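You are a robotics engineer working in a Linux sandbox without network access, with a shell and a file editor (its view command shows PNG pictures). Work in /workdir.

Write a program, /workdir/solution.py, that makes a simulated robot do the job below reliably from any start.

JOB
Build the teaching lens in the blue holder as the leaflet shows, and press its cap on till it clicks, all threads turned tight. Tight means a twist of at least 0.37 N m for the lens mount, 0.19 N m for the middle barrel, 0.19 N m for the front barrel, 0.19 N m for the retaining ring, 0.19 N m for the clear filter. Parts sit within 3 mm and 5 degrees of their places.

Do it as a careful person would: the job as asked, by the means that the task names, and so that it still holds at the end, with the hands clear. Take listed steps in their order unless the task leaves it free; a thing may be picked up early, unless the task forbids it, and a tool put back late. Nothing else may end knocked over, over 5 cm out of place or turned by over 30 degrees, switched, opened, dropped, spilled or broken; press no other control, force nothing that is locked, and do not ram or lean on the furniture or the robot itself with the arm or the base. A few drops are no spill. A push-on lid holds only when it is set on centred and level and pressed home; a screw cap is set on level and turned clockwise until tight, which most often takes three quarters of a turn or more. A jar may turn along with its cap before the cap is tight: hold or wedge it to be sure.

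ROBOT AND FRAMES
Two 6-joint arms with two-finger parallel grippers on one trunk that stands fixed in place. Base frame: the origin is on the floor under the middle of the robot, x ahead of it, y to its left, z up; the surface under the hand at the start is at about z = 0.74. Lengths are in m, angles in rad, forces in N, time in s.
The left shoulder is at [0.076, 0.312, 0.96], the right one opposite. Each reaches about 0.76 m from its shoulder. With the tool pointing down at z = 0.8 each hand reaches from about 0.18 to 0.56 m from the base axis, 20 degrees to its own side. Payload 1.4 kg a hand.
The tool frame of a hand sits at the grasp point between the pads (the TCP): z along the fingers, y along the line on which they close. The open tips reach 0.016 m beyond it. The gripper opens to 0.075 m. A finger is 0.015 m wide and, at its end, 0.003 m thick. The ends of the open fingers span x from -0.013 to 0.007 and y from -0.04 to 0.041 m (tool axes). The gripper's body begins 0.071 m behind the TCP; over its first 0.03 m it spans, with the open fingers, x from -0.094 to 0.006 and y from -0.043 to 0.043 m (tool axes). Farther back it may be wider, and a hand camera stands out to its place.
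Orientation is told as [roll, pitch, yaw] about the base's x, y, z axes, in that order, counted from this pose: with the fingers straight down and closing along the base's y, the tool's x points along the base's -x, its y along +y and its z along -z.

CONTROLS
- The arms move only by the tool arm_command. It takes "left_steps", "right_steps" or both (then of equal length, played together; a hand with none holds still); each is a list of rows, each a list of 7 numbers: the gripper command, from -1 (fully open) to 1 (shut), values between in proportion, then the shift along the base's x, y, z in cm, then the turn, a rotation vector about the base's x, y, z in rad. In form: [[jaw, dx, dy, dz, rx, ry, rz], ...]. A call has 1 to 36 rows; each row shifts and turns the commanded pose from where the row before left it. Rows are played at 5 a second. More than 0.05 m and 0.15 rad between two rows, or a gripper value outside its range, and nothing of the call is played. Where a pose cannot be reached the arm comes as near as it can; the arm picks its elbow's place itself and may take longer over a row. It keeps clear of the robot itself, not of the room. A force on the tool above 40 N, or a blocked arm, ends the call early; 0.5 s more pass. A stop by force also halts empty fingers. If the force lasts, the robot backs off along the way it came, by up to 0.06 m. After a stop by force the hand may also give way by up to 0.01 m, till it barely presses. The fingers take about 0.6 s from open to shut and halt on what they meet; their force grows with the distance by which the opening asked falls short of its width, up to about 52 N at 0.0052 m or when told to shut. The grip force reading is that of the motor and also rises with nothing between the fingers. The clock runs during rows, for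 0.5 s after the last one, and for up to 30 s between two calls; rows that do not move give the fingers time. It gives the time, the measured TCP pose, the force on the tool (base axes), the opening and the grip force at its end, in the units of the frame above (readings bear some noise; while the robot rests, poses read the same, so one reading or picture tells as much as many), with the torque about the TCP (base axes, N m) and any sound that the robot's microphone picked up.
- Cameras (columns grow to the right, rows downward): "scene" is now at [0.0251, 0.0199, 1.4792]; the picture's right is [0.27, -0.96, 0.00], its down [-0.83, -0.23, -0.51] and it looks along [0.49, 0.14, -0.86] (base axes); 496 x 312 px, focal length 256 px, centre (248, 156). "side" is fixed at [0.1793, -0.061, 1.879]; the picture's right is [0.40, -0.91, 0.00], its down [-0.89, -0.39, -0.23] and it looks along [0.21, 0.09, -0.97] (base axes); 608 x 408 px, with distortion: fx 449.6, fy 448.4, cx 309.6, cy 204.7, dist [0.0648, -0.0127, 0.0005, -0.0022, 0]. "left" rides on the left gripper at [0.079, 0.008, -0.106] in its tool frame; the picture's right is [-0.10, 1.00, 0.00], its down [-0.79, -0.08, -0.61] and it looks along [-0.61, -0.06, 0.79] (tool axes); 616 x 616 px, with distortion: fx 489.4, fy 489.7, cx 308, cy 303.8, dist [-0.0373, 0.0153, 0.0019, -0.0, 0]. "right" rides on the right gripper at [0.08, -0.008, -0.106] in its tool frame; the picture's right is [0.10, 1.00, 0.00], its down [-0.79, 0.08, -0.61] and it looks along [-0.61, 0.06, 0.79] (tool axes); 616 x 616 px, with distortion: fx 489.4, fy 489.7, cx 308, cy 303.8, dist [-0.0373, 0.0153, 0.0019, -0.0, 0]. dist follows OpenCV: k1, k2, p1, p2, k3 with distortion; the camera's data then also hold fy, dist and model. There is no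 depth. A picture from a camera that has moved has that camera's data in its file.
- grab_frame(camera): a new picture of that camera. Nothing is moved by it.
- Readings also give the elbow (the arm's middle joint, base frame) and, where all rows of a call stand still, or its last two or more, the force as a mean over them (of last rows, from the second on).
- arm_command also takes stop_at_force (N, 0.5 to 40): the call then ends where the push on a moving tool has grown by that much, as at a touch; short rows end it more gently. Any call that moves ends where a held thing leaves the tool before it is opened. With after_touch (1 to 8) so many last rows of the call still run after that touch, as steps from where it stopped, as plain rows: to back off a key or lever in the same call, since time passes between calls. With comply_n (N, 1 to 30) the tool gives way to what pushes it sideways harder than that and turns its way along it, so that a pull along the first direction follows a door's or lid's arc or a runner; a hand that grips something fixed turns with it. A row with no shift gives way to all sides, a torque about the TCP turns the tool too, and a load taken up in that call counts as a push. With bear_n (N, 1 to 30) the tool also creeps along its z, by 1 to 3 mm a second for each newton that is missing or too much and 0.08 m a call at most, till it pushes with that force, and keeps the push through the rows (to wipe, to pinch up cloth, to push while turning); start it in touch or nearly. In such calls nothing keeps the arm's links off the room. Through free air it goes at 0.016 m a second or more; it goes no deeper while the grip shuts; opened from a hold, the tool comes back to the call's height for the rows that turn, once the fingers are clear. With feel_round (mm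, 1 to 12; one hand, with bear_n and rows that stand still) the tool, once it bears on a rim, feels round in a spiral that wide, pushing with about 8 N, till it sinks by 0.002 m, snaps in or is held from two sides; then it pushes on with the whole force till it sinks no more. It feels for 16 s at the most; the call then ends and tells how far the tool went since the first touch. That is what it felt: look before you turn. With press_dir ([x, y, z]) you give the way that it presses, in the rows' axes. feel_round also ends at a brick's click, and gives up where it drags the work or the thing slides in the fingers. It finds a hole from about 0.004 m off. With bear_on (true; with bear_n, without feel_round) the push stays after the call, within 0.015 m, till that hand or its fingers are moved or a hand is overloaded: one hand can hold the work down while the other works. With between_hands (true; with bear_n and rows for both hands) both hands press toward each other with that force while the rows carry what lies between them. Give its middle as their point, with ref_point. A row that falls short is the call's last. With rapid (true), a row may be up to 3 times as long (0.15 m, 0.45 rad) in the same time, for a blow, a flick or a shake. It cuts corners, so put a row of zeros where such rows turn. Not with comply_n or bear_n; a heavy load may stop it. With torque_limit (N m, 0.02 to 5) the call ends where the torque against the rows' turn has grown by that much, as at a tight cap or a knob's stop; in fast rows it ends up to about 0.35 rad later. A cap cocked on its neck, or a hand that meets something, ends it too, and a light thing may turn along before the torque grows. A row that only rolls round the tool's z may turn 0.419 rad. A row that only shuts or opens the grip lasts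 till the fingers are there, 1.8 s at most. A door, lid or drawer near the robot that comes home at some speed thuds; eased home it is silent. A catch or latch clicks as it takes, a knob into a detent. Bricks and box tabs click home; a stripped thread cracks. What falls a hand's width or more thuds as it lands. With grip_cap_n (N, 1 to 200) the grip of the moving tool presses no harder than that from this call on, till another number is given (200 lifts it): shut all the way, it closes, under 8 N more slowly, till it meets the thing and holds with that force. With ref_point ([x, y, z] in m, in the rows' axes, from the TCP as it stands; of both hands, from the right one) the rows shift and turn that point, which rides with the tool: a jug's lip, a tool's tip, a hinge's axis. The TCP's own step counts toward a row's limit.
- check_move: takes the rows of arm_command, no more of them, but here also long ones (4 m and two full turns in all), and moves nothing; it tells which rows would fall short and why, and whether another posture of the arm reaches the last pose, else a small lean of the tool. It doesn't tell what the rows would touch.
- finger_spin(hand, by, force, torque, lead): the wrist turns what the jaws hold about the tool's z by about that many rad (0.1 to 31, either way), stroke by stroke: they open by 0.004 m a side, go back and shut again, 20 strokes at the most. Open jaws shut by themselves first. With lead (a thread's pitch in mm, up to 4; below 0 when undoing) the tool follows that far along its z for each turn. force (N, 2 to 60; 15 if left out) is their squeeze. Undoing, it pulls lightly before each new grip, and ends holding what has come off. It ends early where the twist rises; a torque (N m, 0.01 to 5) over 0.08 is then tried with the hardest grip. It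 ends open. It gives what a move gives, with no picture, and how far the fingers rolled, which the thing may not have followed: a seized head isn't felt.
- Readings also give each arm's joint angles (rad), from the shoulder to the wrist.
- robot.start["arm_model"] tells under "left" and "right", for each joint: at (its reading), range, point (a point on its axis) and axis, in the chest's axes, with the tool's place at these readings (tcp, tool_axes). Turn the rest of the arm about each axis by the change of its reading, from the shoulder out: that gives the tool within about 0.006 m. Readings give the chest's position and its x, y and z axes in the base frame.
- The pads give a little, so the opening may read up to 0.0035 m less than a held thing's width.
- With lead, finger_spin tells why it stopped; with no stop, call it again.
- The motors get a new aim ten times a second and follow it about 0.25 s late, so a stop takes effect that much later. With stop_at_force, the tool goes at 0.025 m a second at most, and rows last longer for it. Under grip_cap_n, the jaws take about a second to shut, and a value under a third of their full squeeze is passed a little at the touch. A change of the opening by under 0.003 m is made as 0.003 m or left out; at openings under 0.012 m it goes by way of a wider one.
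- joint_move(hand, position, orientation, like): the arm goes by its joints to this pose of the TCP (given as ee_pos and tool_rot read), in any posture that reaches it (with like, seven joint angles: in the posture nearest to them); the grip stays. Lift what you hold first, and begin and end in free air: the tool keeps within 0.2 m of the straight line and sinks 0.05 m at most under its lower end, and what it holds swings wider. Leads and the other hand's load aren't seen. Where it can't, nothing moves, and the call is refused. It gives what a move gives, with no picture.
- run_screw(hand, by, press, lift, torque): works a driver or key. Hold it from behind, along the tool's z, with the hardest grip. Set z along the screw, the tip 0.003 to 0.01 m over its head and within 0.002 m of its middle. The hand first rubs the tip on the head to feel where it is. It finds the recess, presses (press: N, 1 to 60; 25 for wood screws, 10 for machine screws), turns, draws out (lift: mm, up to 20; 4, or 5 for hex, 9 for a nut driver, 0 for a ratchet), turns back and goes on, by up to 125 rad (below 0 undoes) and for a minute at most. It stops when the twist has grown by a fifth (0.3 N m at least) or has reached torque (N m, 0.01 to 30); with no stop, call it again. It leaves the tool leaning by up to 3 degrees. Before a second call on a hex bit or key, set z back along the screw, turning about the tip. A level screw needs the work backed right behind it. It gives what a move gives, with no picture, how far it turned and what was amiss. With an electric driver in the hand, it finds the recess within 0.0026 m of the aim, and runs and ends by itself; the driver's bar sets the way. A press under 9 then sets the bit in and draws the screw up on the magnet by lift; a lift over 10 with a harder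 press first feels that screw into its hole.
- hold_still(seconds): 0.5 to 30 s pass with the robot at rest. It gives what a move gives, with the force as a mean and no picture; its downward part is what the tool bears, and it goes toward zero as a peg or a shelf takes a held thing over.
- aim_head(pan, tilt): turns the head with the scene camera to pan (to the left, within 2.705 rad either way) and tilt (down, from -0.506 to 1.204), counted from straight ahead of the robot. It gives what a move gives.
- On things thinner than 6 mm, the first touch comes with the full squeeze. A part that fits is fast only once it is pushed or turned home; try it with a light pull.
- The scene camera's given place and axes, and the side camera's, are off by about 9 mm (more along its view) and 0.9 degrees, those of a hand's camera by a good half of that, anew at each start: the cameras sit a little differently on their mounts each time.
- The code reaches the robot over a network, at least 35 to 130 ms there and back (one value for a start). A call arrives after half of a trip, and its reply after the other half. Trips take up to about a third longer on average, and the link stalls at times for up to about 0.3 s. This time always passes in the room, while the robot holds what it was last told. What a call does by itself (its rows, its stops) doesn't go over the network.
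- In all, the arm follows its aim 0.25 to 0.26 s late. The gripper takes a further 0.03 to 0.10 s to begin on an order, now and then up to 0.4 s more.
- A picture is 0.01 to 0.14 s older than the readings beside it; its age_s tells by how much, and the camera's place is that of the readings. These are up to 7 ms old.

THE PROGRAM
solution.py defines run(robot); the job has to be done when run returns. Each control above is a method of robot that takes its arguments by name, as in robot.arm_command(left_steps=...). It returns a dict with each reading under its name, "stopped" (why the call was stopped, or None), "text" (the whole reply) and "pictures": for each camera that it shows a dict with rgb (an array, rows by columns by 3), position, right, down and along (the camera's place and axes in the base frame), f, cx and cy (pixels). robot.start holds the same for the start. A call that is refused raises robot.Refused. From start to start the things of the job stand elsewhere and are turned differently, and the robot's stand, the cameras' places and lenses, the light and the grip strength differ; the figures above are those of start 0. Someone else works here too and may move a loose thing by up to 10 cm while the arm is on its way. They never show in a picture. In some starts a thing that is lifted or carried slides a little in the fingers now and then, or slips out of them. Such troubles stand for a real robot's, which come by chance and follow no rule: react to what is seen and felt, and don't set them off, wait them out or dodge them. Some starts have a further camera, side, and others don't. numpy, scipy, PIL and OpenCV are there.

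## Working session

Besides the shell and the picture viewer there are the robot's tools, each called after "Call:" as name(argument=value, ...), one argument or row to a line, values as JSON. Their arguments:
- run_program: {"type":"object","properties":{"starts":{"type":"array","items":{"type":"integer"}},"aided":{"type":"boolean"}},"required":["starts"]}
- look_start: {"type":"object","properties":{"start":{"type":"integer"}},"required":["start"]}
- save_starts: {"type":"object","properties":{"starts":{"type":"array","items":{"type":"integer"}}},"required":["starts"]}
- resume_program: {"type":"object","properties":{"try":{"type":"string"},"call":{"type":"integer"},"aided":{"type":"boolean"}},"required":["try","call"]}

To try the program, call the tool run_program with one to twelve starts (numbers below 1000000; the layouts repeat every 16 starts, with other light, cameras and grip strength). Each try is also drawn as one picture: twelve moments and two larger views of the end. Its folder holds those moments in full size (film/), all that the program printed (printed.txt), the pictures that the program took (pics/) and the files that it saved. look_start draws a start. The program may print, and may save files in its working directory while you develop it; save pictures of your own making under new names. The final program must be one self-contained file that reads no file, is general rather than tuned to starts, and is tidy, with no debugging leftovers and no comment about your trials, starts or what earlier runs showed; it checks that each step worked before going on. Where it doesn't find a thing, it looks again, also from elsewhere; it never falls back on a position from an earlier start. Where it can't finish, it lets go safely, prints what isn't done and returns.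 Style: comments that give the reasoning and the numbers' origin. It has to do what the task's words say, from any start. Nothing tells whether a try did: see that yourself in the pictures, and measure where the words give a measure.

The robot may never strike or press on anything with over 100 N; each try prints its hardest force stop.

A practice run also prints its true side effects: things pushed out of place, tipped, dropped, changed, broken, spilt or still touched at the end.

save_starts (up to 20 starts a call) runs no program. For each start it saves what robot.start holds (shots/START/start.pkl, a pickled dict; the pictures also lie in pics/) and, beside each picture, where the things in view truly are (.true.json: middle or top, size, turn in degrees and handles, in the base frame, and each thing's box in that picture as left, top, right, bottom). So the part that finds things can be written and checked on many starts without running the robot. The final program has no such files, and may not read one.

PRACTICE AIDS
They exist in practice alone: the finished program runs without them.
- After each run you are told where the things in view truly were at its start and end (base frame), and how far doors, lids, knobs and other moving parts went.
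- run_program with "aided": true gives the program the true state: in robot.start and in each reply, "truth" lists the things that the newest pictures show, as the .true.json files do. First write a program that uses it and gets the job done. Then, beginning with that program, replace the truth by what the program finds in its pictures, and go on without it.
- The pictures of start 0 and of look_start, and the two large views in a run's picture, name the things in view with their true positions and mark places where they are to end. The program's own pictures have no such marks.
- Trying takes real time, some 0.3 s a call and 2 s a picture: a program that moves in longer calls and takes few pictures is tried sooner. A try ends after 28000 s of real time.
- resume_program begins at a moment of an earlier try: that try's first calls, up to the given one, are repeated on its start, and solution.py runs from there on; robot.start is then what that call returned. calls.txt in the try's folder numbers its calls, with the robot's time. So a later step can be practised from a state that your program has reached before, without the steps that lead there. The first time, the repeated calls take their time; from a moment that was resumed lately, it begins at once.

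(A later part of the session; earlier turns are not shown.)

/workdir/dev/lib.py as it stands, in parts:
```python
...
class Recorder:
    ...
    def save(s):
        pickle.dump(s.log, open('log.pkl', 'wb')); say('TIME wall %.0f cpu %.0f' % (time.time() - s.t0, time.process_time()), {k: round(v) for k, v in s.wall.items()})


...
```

```bash
cd /workdir; sed -n 560,1130p solution.py
```

```text
    edges = np.linalg.norm(view.directions, axis=2)
    while parts:
        busy = cv2.GaussianBlur(cv2.resize(edges * (view.blocked == 0), None, fx=0.25, fy=0.25,
                                           interpolation=cv2.INTER_AREA), (0, 0), 3) * (tried[::4, ::4] == 0)
        _, peak, _, (column, row) = cv2.minMaxLoc(busy)
        if peak < 0.22:
            return
        pixel = np.array([4 * column + 2, 4 * row + 2])
        found = identify(parts, view, camera, pixel, fallen)
        if found is None:
            cv2.circle(tried, tuple(pixel.tolist()), 30, 1, -1)
            continue
        part, fit = found
        view.block(hull_points(part.shape, fit.foot, fit.axis), 4)
        if fit.share > (0.5 if fit.score > 0.7 else 0.85):
            if not fallen:
                parts.remove(part)
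            yield found


# The hand cameras' nominal mounts in the tool frame, and a finger's outline (mm; y from its pad) as
# those cameras show it.
MOUNT = {side: (np.array([0.0796, 0.0078 * s, -0.1063]), Rotation.from_matrix(
    np.array([[-0.0976 * s, 0.9952, 0], [-0.7868, -0.077 * s, -0.6124], [-0.6095, -0.06 * s, 0.7906]]).T
).as_matrix()) for side, s in SIDES.items()}
FINGER = np.array([[7.55, 19.97, -47.0], [6.73, 6.86, -13.48], [6.03, 2.42, 14.89],
                   [4.76, 0, 15.16], [-7.93, 0, 14.57], [-34.57, 0, -24.0]]) * MM
FINGER_EDGES = [(0, 1, 14), (1, 2, 8), (2, 3, 2), (3, 4, 5), (4, 5, 22)]  # corners, points on the edge
FINGER_HULLS = [np.array(hull) * MM for hull in (
    [(6, 2.5, 15), (5, 0, 15.2), (-8, 0, 14.6), (-8, 2.5, 14.6), (6.7, 7, -13.5), (6.7, 0, -13.5), (-27.5, 0, -13.5)],
    [(6.7, 7, -13.5), (6.7, 0, -13.5), (-27.5, 0, -13.5), (8, 26, -60), (8, 0, -60), (-60, 0, -60)])]
WIDE_OPEN = 0.075
MOUNT_SPREAD = np.array([0.005] * 3 + [0.006] * 3)  # m, rad: "a good half" of 9 mm and 0.9 degrees


def mount_with(side, error):
    place, axes = MOUNT[side]
    return place + error[:3], rot(error[3:]) @ axes


def measure_mount(side, views):
    """The camera's true place on its gripper, from the outline of the open fingers. Returns the
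    mount's error and its covariance."""
    points, tangents = [], []
    for mirror in ([1, 1, 1], [1, -1, 1]):
        for a, b, n in FINGER_EDGES:
            t = np.linspace(0.1, 0.9, n)[:, None]
            points.append((FINGER[a] * (1 - t) + FINGER[b] * t + [0, WIDE_OPEN / 2, 0]) * mirror)
            tangents.append(np.tile((FINGER[b] - FINGER[a]) / norm(FINGER[b] - FINGER[a]) * mirror, (n, 1)))
    points, tangents = np.vstack(points), np.vstack(tangents)

    def outline(view, error):
        place, axes = mount_with(side, error)
        X = (points - place) @ axes
        pixels, normals, ok = view.trace(X, tangents @ axes)
        g = view.pixels_per_metre(X, normals) @ axes.T
        return pixels[ok], normals[ok], -np.column_stack([g, np.cross(points - place, g)])[ok]

    axes, guesses = MOUNT[side][1], []
    for view in views:
        view.blocked[:] = 0
        for depth in np.arange(-0.02, 0.021, 0.005):
            error = np.r_[axes[:, 2] * depth, 0, 0, 0]
            score, shift = view.best_shift(*outline(view, error)[:2], 60)
            error[:3] -= axes[:, :2] @ (shift / view.f) * 0.135  # the fingers' distance
            guesses.append((score, error))
    error = max(guesses, key=lambda guess: guess[0])[1]
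    for reach in (8, 6, 4, 3, 2, 2, 2):
        found = []
        for view in views:
            pixels, normals, J = outline(view, error)
            found.append((J, *view.nearest_edges(pixels, normals, reach)))
        J, way, clarity = (np.concatenate(column) for column in zip(*found))
        step = np.zeros(6)
        for _ in range(4):
            weight = clarity / (1 + ((way - J @ step) / (0.4 * reach)) ** 2) ** 2 / len(views)
            information = (J.T * weight) @ J
            step = np.linalg.solve(information + np.diag(MOUNT_SPREAD ** -2),
                                   J.T @ (weight * way) - error / MOUNT_SPREAD ** 2)
        error = error + step
    # Neighbouring edge points share their errors, so only a fifth of the information is counted.
    return error, np.linalg.inv(0.2 * information + np.diag(MOUNT_SPREAD ** -2))


def block_gripper(view, mount, opening):
    place, axes = mount
    for mirror in ([1, 1, 1], [1, -1, 1]):
        for hull in FINGER_HULLS:
            view.block(((hull + [0, opening / 2, 0]) * mirror - place) @ axes, 5)
    rail = np.array([[x, y, z] for y in (-0.08, 0.08) for x, z in ((0.008, -0.054), (0.008, -0.13))])
    view.block((rail - place) @ axes, 5)


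# ----------------------------------------------------------------------------------------------
# Calibration: where the hands and the things truly are
# ----------------------------------------------------------------------------------------------

class Rig:
    """The motors' readings are degrees off, so one Kalman filter learns both arms' errors together
    with the places of the things on the table, from every picture of a hand camera. Per arm: joint
    zeros, camera mount, a shift of the tool that is spread over the joints, lean of the arm's foot,
    sag of the four loaded joints (rad per N m), and a small slack (play, whatever else is left) that
    holds only near the posture of the last picture."""

    ZEROS, MOUNT, SHIFT, LEAN, SAG, SLACK = np.split(np.arange(28), [6, 12, 15, 18, 22])
    JOINTS = np.r_[ZEROS, SAG, SHIFT]
    # Usual values, and about twice the usual spread, of such arms when measured against known places.
    SLACK_SPREAD = np.array([0.0006, 0.0009, 0.0006, 0.002, 0.002, 0.002])
    USUAL = np.r_[np.zeros(14), -0.002, 0, -0.0175, 0, 0.0009, 0.0006, 0.0085, 0.0068, np.zeros(6)]
    SPREAD = np.r_[0.012, 0.012, 0.014, 0.06, 0.04, 0.06, MOUNT_SPREAD, 0.02, 0.006, 0.006, 0.004, 0.01, 0.002,
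                   0.0007, 0.0008, 0.004, 0.003, SLACK_SPREAD]
    MIDDLE = np.array([0, 0.67, 1.45, 1.02, 1.57, 0])  # the posture in which the tool's place reads true, to 3 mm

    def __init__(self):
        self.x, self.C = np.zeros(56 + 2 * len(THINGS)), np.eye(56 + 2 * len(THINGS))
        self.first = {"left": 0, "right": 28}
        self.last_posture = {side: np.zeros(6) for side in SIDES}
        for side in SIDES:
            self.forget(side)

    def forget(self, side):
        self.reset(self.first[side] + np.arange(28), self.USUAL, np.diag(self.SPREAD ** 2))
        p, _, J = self.point(side, self.MIDDLE, np.zeros(3))
        gain = self.C @ J[:3].T @ np.linalg.inv(J[:3] @ self.C @ J[:3].T + np.eye(3) * 0.003 ** 2)
        self.x += gain @ (Chain(side, self.MIDDLE).p - p)
        self.C -= gain @ J[:3] @ self.C

    def slots(self, thing):
        return 56 + 2 * THINGS.index(thing) + np.arange(2)

    def place(self, thing):
        return np.r_[self.x[self.slots(thing)], TABLE]

    def reset(self, slots, mean, covariance):
        self.x[slots] = mean
        self.C[slots, :] = self.C[:, slots] = 0
        self.C[np.ix_(slots, slots)] = covariance

    def put(self, thing, place, spread):
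        self.reset(self.slots(thing), place[:2], np.eye(2) * spread ** 2)

    def mount(self, side):
        return mount_with(side, self.x[self.first[side] + self.MOUNT])

    def slack_share(self, side, q):
        return math.exp(-norm(q - self.last_posture[side]) / 0.6)

    def chain(self, side, q):
        """The arm's true chain at the motor angles q, how its angles depend on JOINTS, and the tool's pose."""
        x, read = self.x[self.first[side]:], Chain(side, q)
        J = read.jacobian(read.p)
        spread = np.linalg.solve(J.T @ J + np.eye(6) * 0.012 ** 2, J[:3].T)  # a damped inverse
        errors = np.hstack([np.eye(6), np.diag(read.loads())[:, 1:5], spread])
        chain = Chain(side, q + errors @ x[self.JOINTS])
        lean, origin, slack = rot(x[self.LEAN]), shoulder(side), x[self.SLACK] * self.slack_share(side, q)
        return chain, errors, origin + lean @ (chain.p - origin) + slack[:3], rot(slack[3:]) @ lean @ chain.R

    def tool(self, side, q):
        return self.chain(side, q)[2:]

    def motors_for(self, side, p, R):
        """The motor angles that bring the tool truly to p, R, by correcting a guess that is well
        within reach; None where that does not lead there."""
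        place, axes = p - 0.04 * outward(side, p), R
        for _ in range(12):
            q = inverse(side, place, axes)
            if q is None:
                break
            true_place, true_axes = self.tool(side, q)
            if norm(p - true_place) < 0.0001:
                return q
            place, axes = place + p - true_place, R @ true_axes.T @ axes
        return None

    def least_elbow(self, side, p):
        """The straighter the elbow, the more of the shift falls on it: shift / (bend * half a link).
        Where that comes to as much as the bend itself, the arm sways, or gives way and sinks."""
        shift = abs(self.x[self.first[side] + self.SHIFT] @ outward(side, p))
        return STRAIGHT + max(0.31, 1.1 * math.sqrt(shift / (UPPER_ARM / 2)))

    def new_posture(self, side, q):
        """Before a picture: the slack is forgotten as far as the arm has moved. Any move at all may
        take up the gears' play anew."""
        keep = self.slack_share(side, q) * (0.8 if norm(q - self.last_posture[side]) > 0.001 else 1)
        slots = self.first[side] + self.SLACK
        self.x[slots] *= keep
        self.C[slots, :] *= keep
        self.C[:, slots] *= keep
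        self.C[slots, slots] += (1 - keep ** 2) * self.SLACK_SPREAD ** 2
        self.last_posture[side] = q

    def loosen(self, side):
        """Allows for the arm being some millimetres farther off in this posture than is usual."""
        slots = self.first[side] + self.SLACK
        self.C[slots, slots] += (5 * self.SLACK_SPREAD) ** 2

    def point(self, side, q, place):
        """True position of a point of the tool and the tool's axes, and how they (shift, turn) depend
        on the filter's state."""
        chain, errors, p, R = self.chain(side, q)
        point, first = p + R @ place, self.first[side]
        J = np.zeros((6, len(self.x)))
        J[:, first + self.JOINTS] = chain.jacobian(chain.p + chain.R @ place) @ errors
        J[:, first + self.LEAN] = np.vstack([-skew(point - shoulder(side)), np.eye(3)])
        J[:, first + self.SLACK] = np.block([[np.eye(3), -skew(point - p)], [np.zeros((3, 3)), np.eye(3)]])
        return point, R, J

    def camera(self, side, q):
        """The same for the hand's camera."""
        place, axes = self.mount(side)
        eye, R, J = self.point(side, q, place)
        J[:, self.first[side] + self.MOUNT] = np.kron(np.eye(2), R)
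        return eye, R @ axes, J

    def expect(self, side, q, thing):
        """Foot and axis of an upright thing in the camera's frame, and their dependence on the state."""
        eye, axes, J = self.camera(side, q)
        ray = self.place(thing) - eye
        G = np.vstack([axes.T @ (skew(ray) @ J[3:] - J[:3]), -frame_of(axes[2])[:, :2].T @ axes.T @ J[3:]])
        G[:3, self.slots(thing)] = axes.T[:, :2]
        return axes.T @ ray, axes[2], G

    def learn(self, side, q, thing, fit, height):
        """Takes in a fit whose edges lie about this high above the foot, unless it contradicts what
        is known (chi-square over 30 with five degrees of freedom)."""
        F, middle = frame_of(fit.axis)[:, :2], fit.foot + fit.axis * height
        # Besides the grain, the shapes are good to about 0.15 mm, 0.3 % in size and 0.25 degrees.
        floor = np.diag([0.00015 ** 2] * 3 + [0.0045 ** 2] * 2)
        floor[:3, :3] += np.outer(middle, middle) * 0.003 ** 2
        lever = np.eye(5)
        lever[:3, 3:] = skew(fit.axis * height) @ F
        noise = np.linalg.inv(0.3 * fit.information + np.diag([1e2] * 3 + [1] * 2)) + lever @ floor @ lever.T
        before = self.x.copy()
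        for _ in range(2):
            foot, axis, G = self.expect(side, q, thing)
            miss = np.r_[fit.foot - foot, F.T @ np.cross(axis, fit.axis)] + G @ (self.x - before)
            spread = np.linalg.inv(G @ self.C @ G.T + noise)
            gain = self.C @ G.T @ spread
            self.x = before + gain @ miss
        if miss @ spread @ miss > 30:
            self.x = before
            return False
        self.C = self.C - gain @ G @ self.C
        self.C = (self.C + self.C.T) / 2
        return True


# ----------------------------------------------------------------------------------------------
# Moving a hand
# ----------------------------------------------------------------------------------------------

STIFFNESS = np.array([85.0, 85, 85, 10, 10, 10])  # N m per rad by which a joint trails its command


class Trouble(Exception):
    """A step did not go as it should."""


class DeadEnd(Exception):
    """Trying again would not help."""


class Hand:
    """One arm, moved in true coordinates. Rows count from the last commanded pose, so that pose is
    kept track of (in the motors' terms); bias is what is added to make up for the joints' friction."""

    def __init__(self, job, side):
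        self.job, self.rig, self.side = job, job.rig, side
        self.command = self.reading()
        self.bias = np.zeros(6)
        self.jaw = -1.0
        self.load = None  # the part in the fingers
        self.grasp = None  # its foot and axis in the tool's frame

    def read(self, name):
        return np.array(self.job.last[f"{self.side}_{name}"])

    def reading(self):
        return self.read("ee_pos"), Rotation.from_euler("xyz", self.read("tool_rot")).as_matrix() @ DOWN

    def joints(self):
        """The pose reading is less noisy than the joint readings, so the angles are taken from it."""
        q = inverse(self.side, *self.reading())
        return self.read("joint angles")[[0, 1, 3, 4, 5, 6]] if q is None else q

    def pose(self):
        return self.rig.tool(self.side, self.joints())

    def reaches(self, p, R, spare=0.004):
        return in_range(self.rig.motors_for(self.side, p + spare * outward(self.side, p), R))

    def motors_near(self, p, R):
        """The motor angles for a pose. One that is just out of reach is drawn toward the shoulder."""
        for shift in np.arange(0, 0.021, 0.002):
            q = self.rig.motors_for(self.side, p - shift * outward(self.side, p), R)
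            if q is not None:
                return q
        raise Trouble(f"the {self.side} hand can't reach {p.round(3)}")

    def with_bent_elbow(self, p, R):
        """Draws a command toward the shoulder till the elbow is safely bent: 6 mm at the most."""
        for shift in np.arange(0, 0.03, 0.0005):
            nearer = p - shift * outward(self.side, p)
            q = inverse(self.side, nearer, R)
            if q is not None and q[2] > self.rig.least_elbow(self.side, p):
                break
        return nearer

    def send(self, rows, **options):
        """Returns why these rows were not played to their end, or None."""
        steps = {f"{self.side}_steps": [[float(v) for v in row] for row in rows]}
        return why_stopped(self.job.call("arm_command", **steps, **options))

    def play(self, poses, push=0.0, **options):
        """Plays these true poses, one a row, pressing down with push newtons: each joint is asked
        on by as much as it yields to that force. Returns why the arm stopped early, or None."""
        steps, (p0, R0) = [], self.command
        q0 = inverse(self.side, p0, R0)
        for p, R in poses:
            q = self.motors_near(p, R)
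            chain = Chain(self.side, q)
            chain = Chain(self.side, q - chain.jacobian(chain.p)[2] * push / STIFFNESS)
            R = rot(self.bias[3:]) @ chain.R
            p = self.with_bent_elbow(chain.p + self.bias[:3], R)
            # Joints that go faster than 0.15 rad a row leave the arm swaying when the call ends.
            steps += line(p0, R0, p, R, 0.048, 0.145, 1 if q0 is None else np.abs(q - q0).max() / 0.15)
            p0, R0, q0 = p, R, q
        while steps:
            batch, steps = [self.command] + steps[:36], steps[36:]
            rows = [[self.jaw, *(100 * (b[0] - a[0])), *rotvec(b[1] @ a[1].T)] for a, b in zip(batch, batch[1:])]
            why = self.send(rows, **options)
            if why:
                return why
            self.command = batch[-1]
        return None

    def move(self, poses, push=0.0):
        why = self.play(poses, push)
        if why:
            raise Trouble(why)

    def go(self, p, R, step=0.012):
        self.move(line(*self.pose(), p, R, step, 0.12) + [(p, R)])

    def settle(self, p, R, point=np.zeros(3), within=0.0004, tries=3):
        """Goes to a pose nearby and corrects the command till this point of the tool rests in place."""
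        if norm(self.pose()[0] - p) > 0.003:
            self.move([(p, R)] * 2)
        for _ in range(tries):
            now, axes = self.pose()
            miss, lean = p + R @ point - now - axes @ point, rotvec(R @ axes.T)
            if norm(miss[:2]) < within and abs(miss[2]) < 2 * within + 0.0004 and norm(lean) < 20 * within:
                return
            self.bias += 0.8 * np.r_[miss - np.cross(lean, R @ point), lean]
            self.move([(p, R)] * 2)

    def set_jaws(self, opening):
        """On rubber the fingers overshoot and come back, which stops the call as if the part were lost."""
        self.jaw = jaw_command(opening)
        if self.send([[self.jaw, 0, 0, 0, 0, 0, 0]]):
            self.job.call("hold_still", seconds=0.5)
            self.job.resync()

    def grip(self, part, foot, firm=False, axis=UP, radius=None):
        """Shuts the fingers across a part's axis. To carry it they shut by only 1.8 mm more than its
        width, which gives about 15 N (rubber needs 3 mm and goes oval with more)."""
        width = 2 * (radius or part.wall)
        self.set_jaws(0 if firm else width - (0.003 if part.soft else 0.0018))
        p, R = self.pose()
        self.load, self.grasp = part, (R.T @ (foot - p), R.T @ axis)
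        if abs(self.read("opening") - width) > 0.005:
            raise Trouble(f"the fingers did not shut on the {part.name} as they should")

    def take(self, part, foot, yaw, tilt, firm=False):
        """Grips a part that stands between the open fingers. An arm that its friction holds may creep
        on while they shut, and fingers that end too low would meet the lens, so the height is checked."""
        p, R = grip_pose(part, foot, yaw, tilt)
        for tries_left in (2, 1, 0):
            self.settle(p, R, within=0.0007)
            self.grip(part, foot, firm)
            if abs(self.pose()[0][2] - p[2]) < 0.002 or not tries_left:
                return
            self.let_go()

    def comes_up(self):
        """Whether the hand follows a light pull (12 mm give about 5 N), or what it holds is fast."""
        p, R = self.pose()
        self.bias = np.zeros(6)
        self.play([(p + UP * 0.012, R)] * 4)
        return self.pose()[0][2] > p[2] + 0.005

    def tip_height(self):
        """How high above the held part's foot the fingers end."""
        return float(((FINGER[2:5] - self.grasp[0]) @ self.grasp[1]).min())

    def let_go(self):
        """Takes the push off, so that the hand does not spring, and opens the fingers."""
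        self.bias = np.zeros(6)
        self.play([self.pose()] * 2)
        self.set_jaws(jaw_gap(self.load.wall))
        self.load = None

    def held(self):
        """Foot and axis of the part in the fingers."""
        p, R = self.pose()
        return p + R @ self.grasp[0], R @ self.grasp[1]

    def pose_to_hold(self, foot, yaw):
        """The tool pose that has the held part upright with its foot at this place."""
        R = aim(0, 0.4)
        R = rot(between(R @ self.grasp[1], UP)) @ R
        R = turn(yaw - yaw_of(R)) @ R
        return foot - R @ self.grasp[0], R


def why_stopped(reply):
    return reply.get("stopped") or next((key for key in reply if "out of reach" in key), None)


def jaw_command(opening):
    return 1 - 2 * opening / WIDE_OPEN


def jaw_gap(radius):
    """The opening with which to come at a part: 6.5 mm to spare on either side."""
    return min(WIDE_OPEN, 2 * radius + 0.013)


def line(p0, R0, p1, R1, step, angle, count=1):
    """Poses on the straight way from one pose to another, without the first."""
    w = rotvec(R1 @ R0.T)
    n = max(1, math.ceil(max(norm(p1 - p0) / step, norm(w) / angle, count)))
    return [(p0 + (p1 - p0) * k / n, rot(w * k / n) @ R0) for k in range(1, n + 1)]


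# ----------------------------------------------------------------------------------------------
# Keeping clear of things
# ----------------------------------------------------------------------------------------------

FLOOR = TABLE + 0.044  # the top of the tallest part: hands travel above it, whatever stands there
STAND_FRONT, STAND_TOP = 0.175, 0.86  # the robot's own stand
TRUNK_FRONT = 0.2  # with the hand nearer than this, the arm would meet the trunk
PAD = np.array([-0.001, 0, 0.008])  # the middle of the fingers' ends: a held part's axis goes through it
# Cross-sections of a finger in mm: z, x from, x to, thickness.
FINGER_SECTIONS = [(15, -8, 6, 3), (8, -13, 6, 4), (0, -18, 6.5, 5), (-7, -23, 6.5, 6), (-14, -28, 7, 7.5),
                   (-24, -35, 7, 11.5), (-35, -43, 7, 15.5), (-47, -60, 8, 20), (-60, -94, 8, 26), (-71, -94, 8, 26)]
FINGER_POINTS = np.array([(x, y, z) for z, x0, x1, thick in FINGER_SECTIONS for y in (0, thick)
                          for x in np.linspace(x0, x1, 2 + int((x1 - x0) / 14))]) * MM
# Balls (x, y, z, radius; mm) that cover the rails, the gripper's body, the camera and its stalk.
BODY_BALLS = np.array([(x, y, -78, 10) for x in (-88, -58, -28, 0) for y in (-36, -12, 12, 36)]
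                      + [(-44, 0, z, 33) for z in (-100, -130, -160, -190)]
                      + [(x, 0, -106, 9) for x in (0, 15, 30, 45, 60)]
                      + [(x, y, z, r) for x, z, r in ((80, -108, 12), (91, -121, 14)) for y in (-12, 12)]) * MM


def tip_depth(tilt):
    """How far the fingers' lowest corner lies below PAD."""
    corners = FINGER[2:5] - PAD
    return float(np.max(corners[:, 0] * math.sin(tilt) + corners[:, 2] * math.cos(tilt)))


def grip_pose(part, foot, yaw, tilt):
    """The tool pose for gripping an upright part. A hand that leans far grips higher up, to keep its
    camera off the table."""
    R = aim(yaw, tilt)
    tip = max(part.tip, min(part.shape.height - 0.008, 0.1 * (tilt - 0.8)))
    return foot + UP * (tip + tip_depth(tilt)) - R @ PAD, R


def hand_balls(side, p, R, opening, load=None):
    """Balls (x, y, z, radius) that cover the hand, the forearm and what is held (points in the
    tool's frame)."""
    finger = FINGER_POINTS + [0, opening / 2, 0]
    points = np.vstack([finger, finger * [1, -1, 1]] + ([] if load is None else [load]))
    balls = np.vstack([np.column_stack([points, np.zeros(len(points))]), BODY_BALLS])
    balls[:, :3] = balls[:, :3] @ R.T + p
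    q = inverse(side, p, R)
    if q is None:
        return balls
    chain = Chain(side, q)
    elbow, wrist, last = chain.points[2:5]
    motor = last + 0.06 * SIDES[side] * chain.axes[4]
    arm = [motor] + [wrist + (elbow - wrist) * k / 6 for k in range(7)]
    return np.vstack([balls, np.column_stack([arm, np.full(len(arm), 0.045)])])


def corner_distance(out, over):
    return np.where((out > 0) & (over > 0), np.hypot(out, over), np.maximum(out, over))


def gap_to_posts(balls, posts):
    """The least distance to upright cylinders (x, y, radius, top); negative inside."""
    if not len(posts):
        return 1.0
    posts = np.array(posts)
    out = np.hypot(balls[:, :1] - posts[:, 0], balls[:, 1:2] - posts[:, 1]) - posts[:, 2]
    over = balls[:, 2:3] - posts[:, 3]
    return float((corner_distance(out, over) - balls[:, 3:]).min())


def gap_to_stand(balls):
    return float((corner_distance(balls[:, 0] - STAND_FRONT, balls[:, 2] - STAND_TOP) - balls[:, 3]).min())


def lowest(balls):
    return float((balls[:, 2] - balls[:, 3]).min())


# ----------------------------------------------------------------------------------------------
# Looking
# ----------------------------------------------------------------------------------------------

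PATIENCE = 4200  # s: more than twice what the job takes


class Record:
    """How well a loose part is known. The leaflet's drawings can pass for parts, but only poorly or
    from one place, so a record is sure when the part has fitted well and from two places."""

    def __init__(self):
        self.score, self.eyes, self.sure = 0.0, [], False

    def note(self, score, eye):
        if all(norm(eye - other) > 0.07 for other in self.eyes):
            self.eyes.append(eye)
        self.score = max(self.score, score)
        self.sure = self.sure or len(self.eyes) > 1 and self.score > 0.55


class Bench:
    """What is known of the table, and the looking that keeps it up to date."""

    def __init__(self, robot):
        self.robot, self.last = robot, robot.start
        self.rig = Rig()
        self.hands = {side: Hand(self, side) for side in SIDES}
        self.loose = {}  # the records of the parts that have a place on the table
        self.dropped = set()  # parts that may not stand on their feet
        self.built = []
        self.stack = HOLDER.shape
        self.heard = ""

    def call(self, name, **arguments):
        try:
            reply = getattr(self.robot, name)(**arguments)
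        except self.robot.Refused as refusal:
            raise Trouble(f"{name} was refused: {refusal}") from refusal
        self.heard += str(reply.get("heard", ""))
        if "clock" in reply:
            self.last = reply
            if why_stopped(reply):
                self.resync()
        return reply

    def resync(self):
        """A stop, in whatever call, sets the commands of both arms to their measured poses."""
        for hand in self.hands.values():
            hand.command, hand.bias = hand.reading(), np.zeros(6)

    def check_clock(self):
        if self.last["clock"] > PATIENCE:
            raise DeadEnd("the job is taking far too long")

    def hand_for(self, place):
        """The hand that looks at this place. The left one builds, so it takes more than half where it can."""
        return self.hands["left" if place[1] > np.clip(place[0] - 0.6, -0.1, 0) else "right"]

    def note_standing(self, part, foot, spread):
        self.rig.put(part, foot, spread)
        self.loose[part] = Record()
        self.loose[part].sure = True
```

```bash
cd /workdir/runs/049_start209; python3 - <<'EOF'
from PIL import Image, ImageDraw
import glob
fs=sorted(glob.glob('pics/*.png'), key=lambda f:int(f.split('/')[1].split('_')[0]))
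fs=[f for f in fs if 106<=int(f.split('/')[1].split('_')[0])<=345]
print(len(fs))
W=180; n=10
im=Image.new('RGB',(n*W,((len(fs)+n-1)//n)*W))
for k,f in enumerate(fs):
    p=Image.open(f).convert('RGB').rotate(180).resize((W,W),Image.LANCZOS)
    ImageDraw.Draw(p).text((3,3),f[5:-4],fill=(255,255,0))
    im.paste(p,((k%n)*W,(k//n)*W))
im.save('/workdir/v/chk209.png')
EOF
```

```text
69
```

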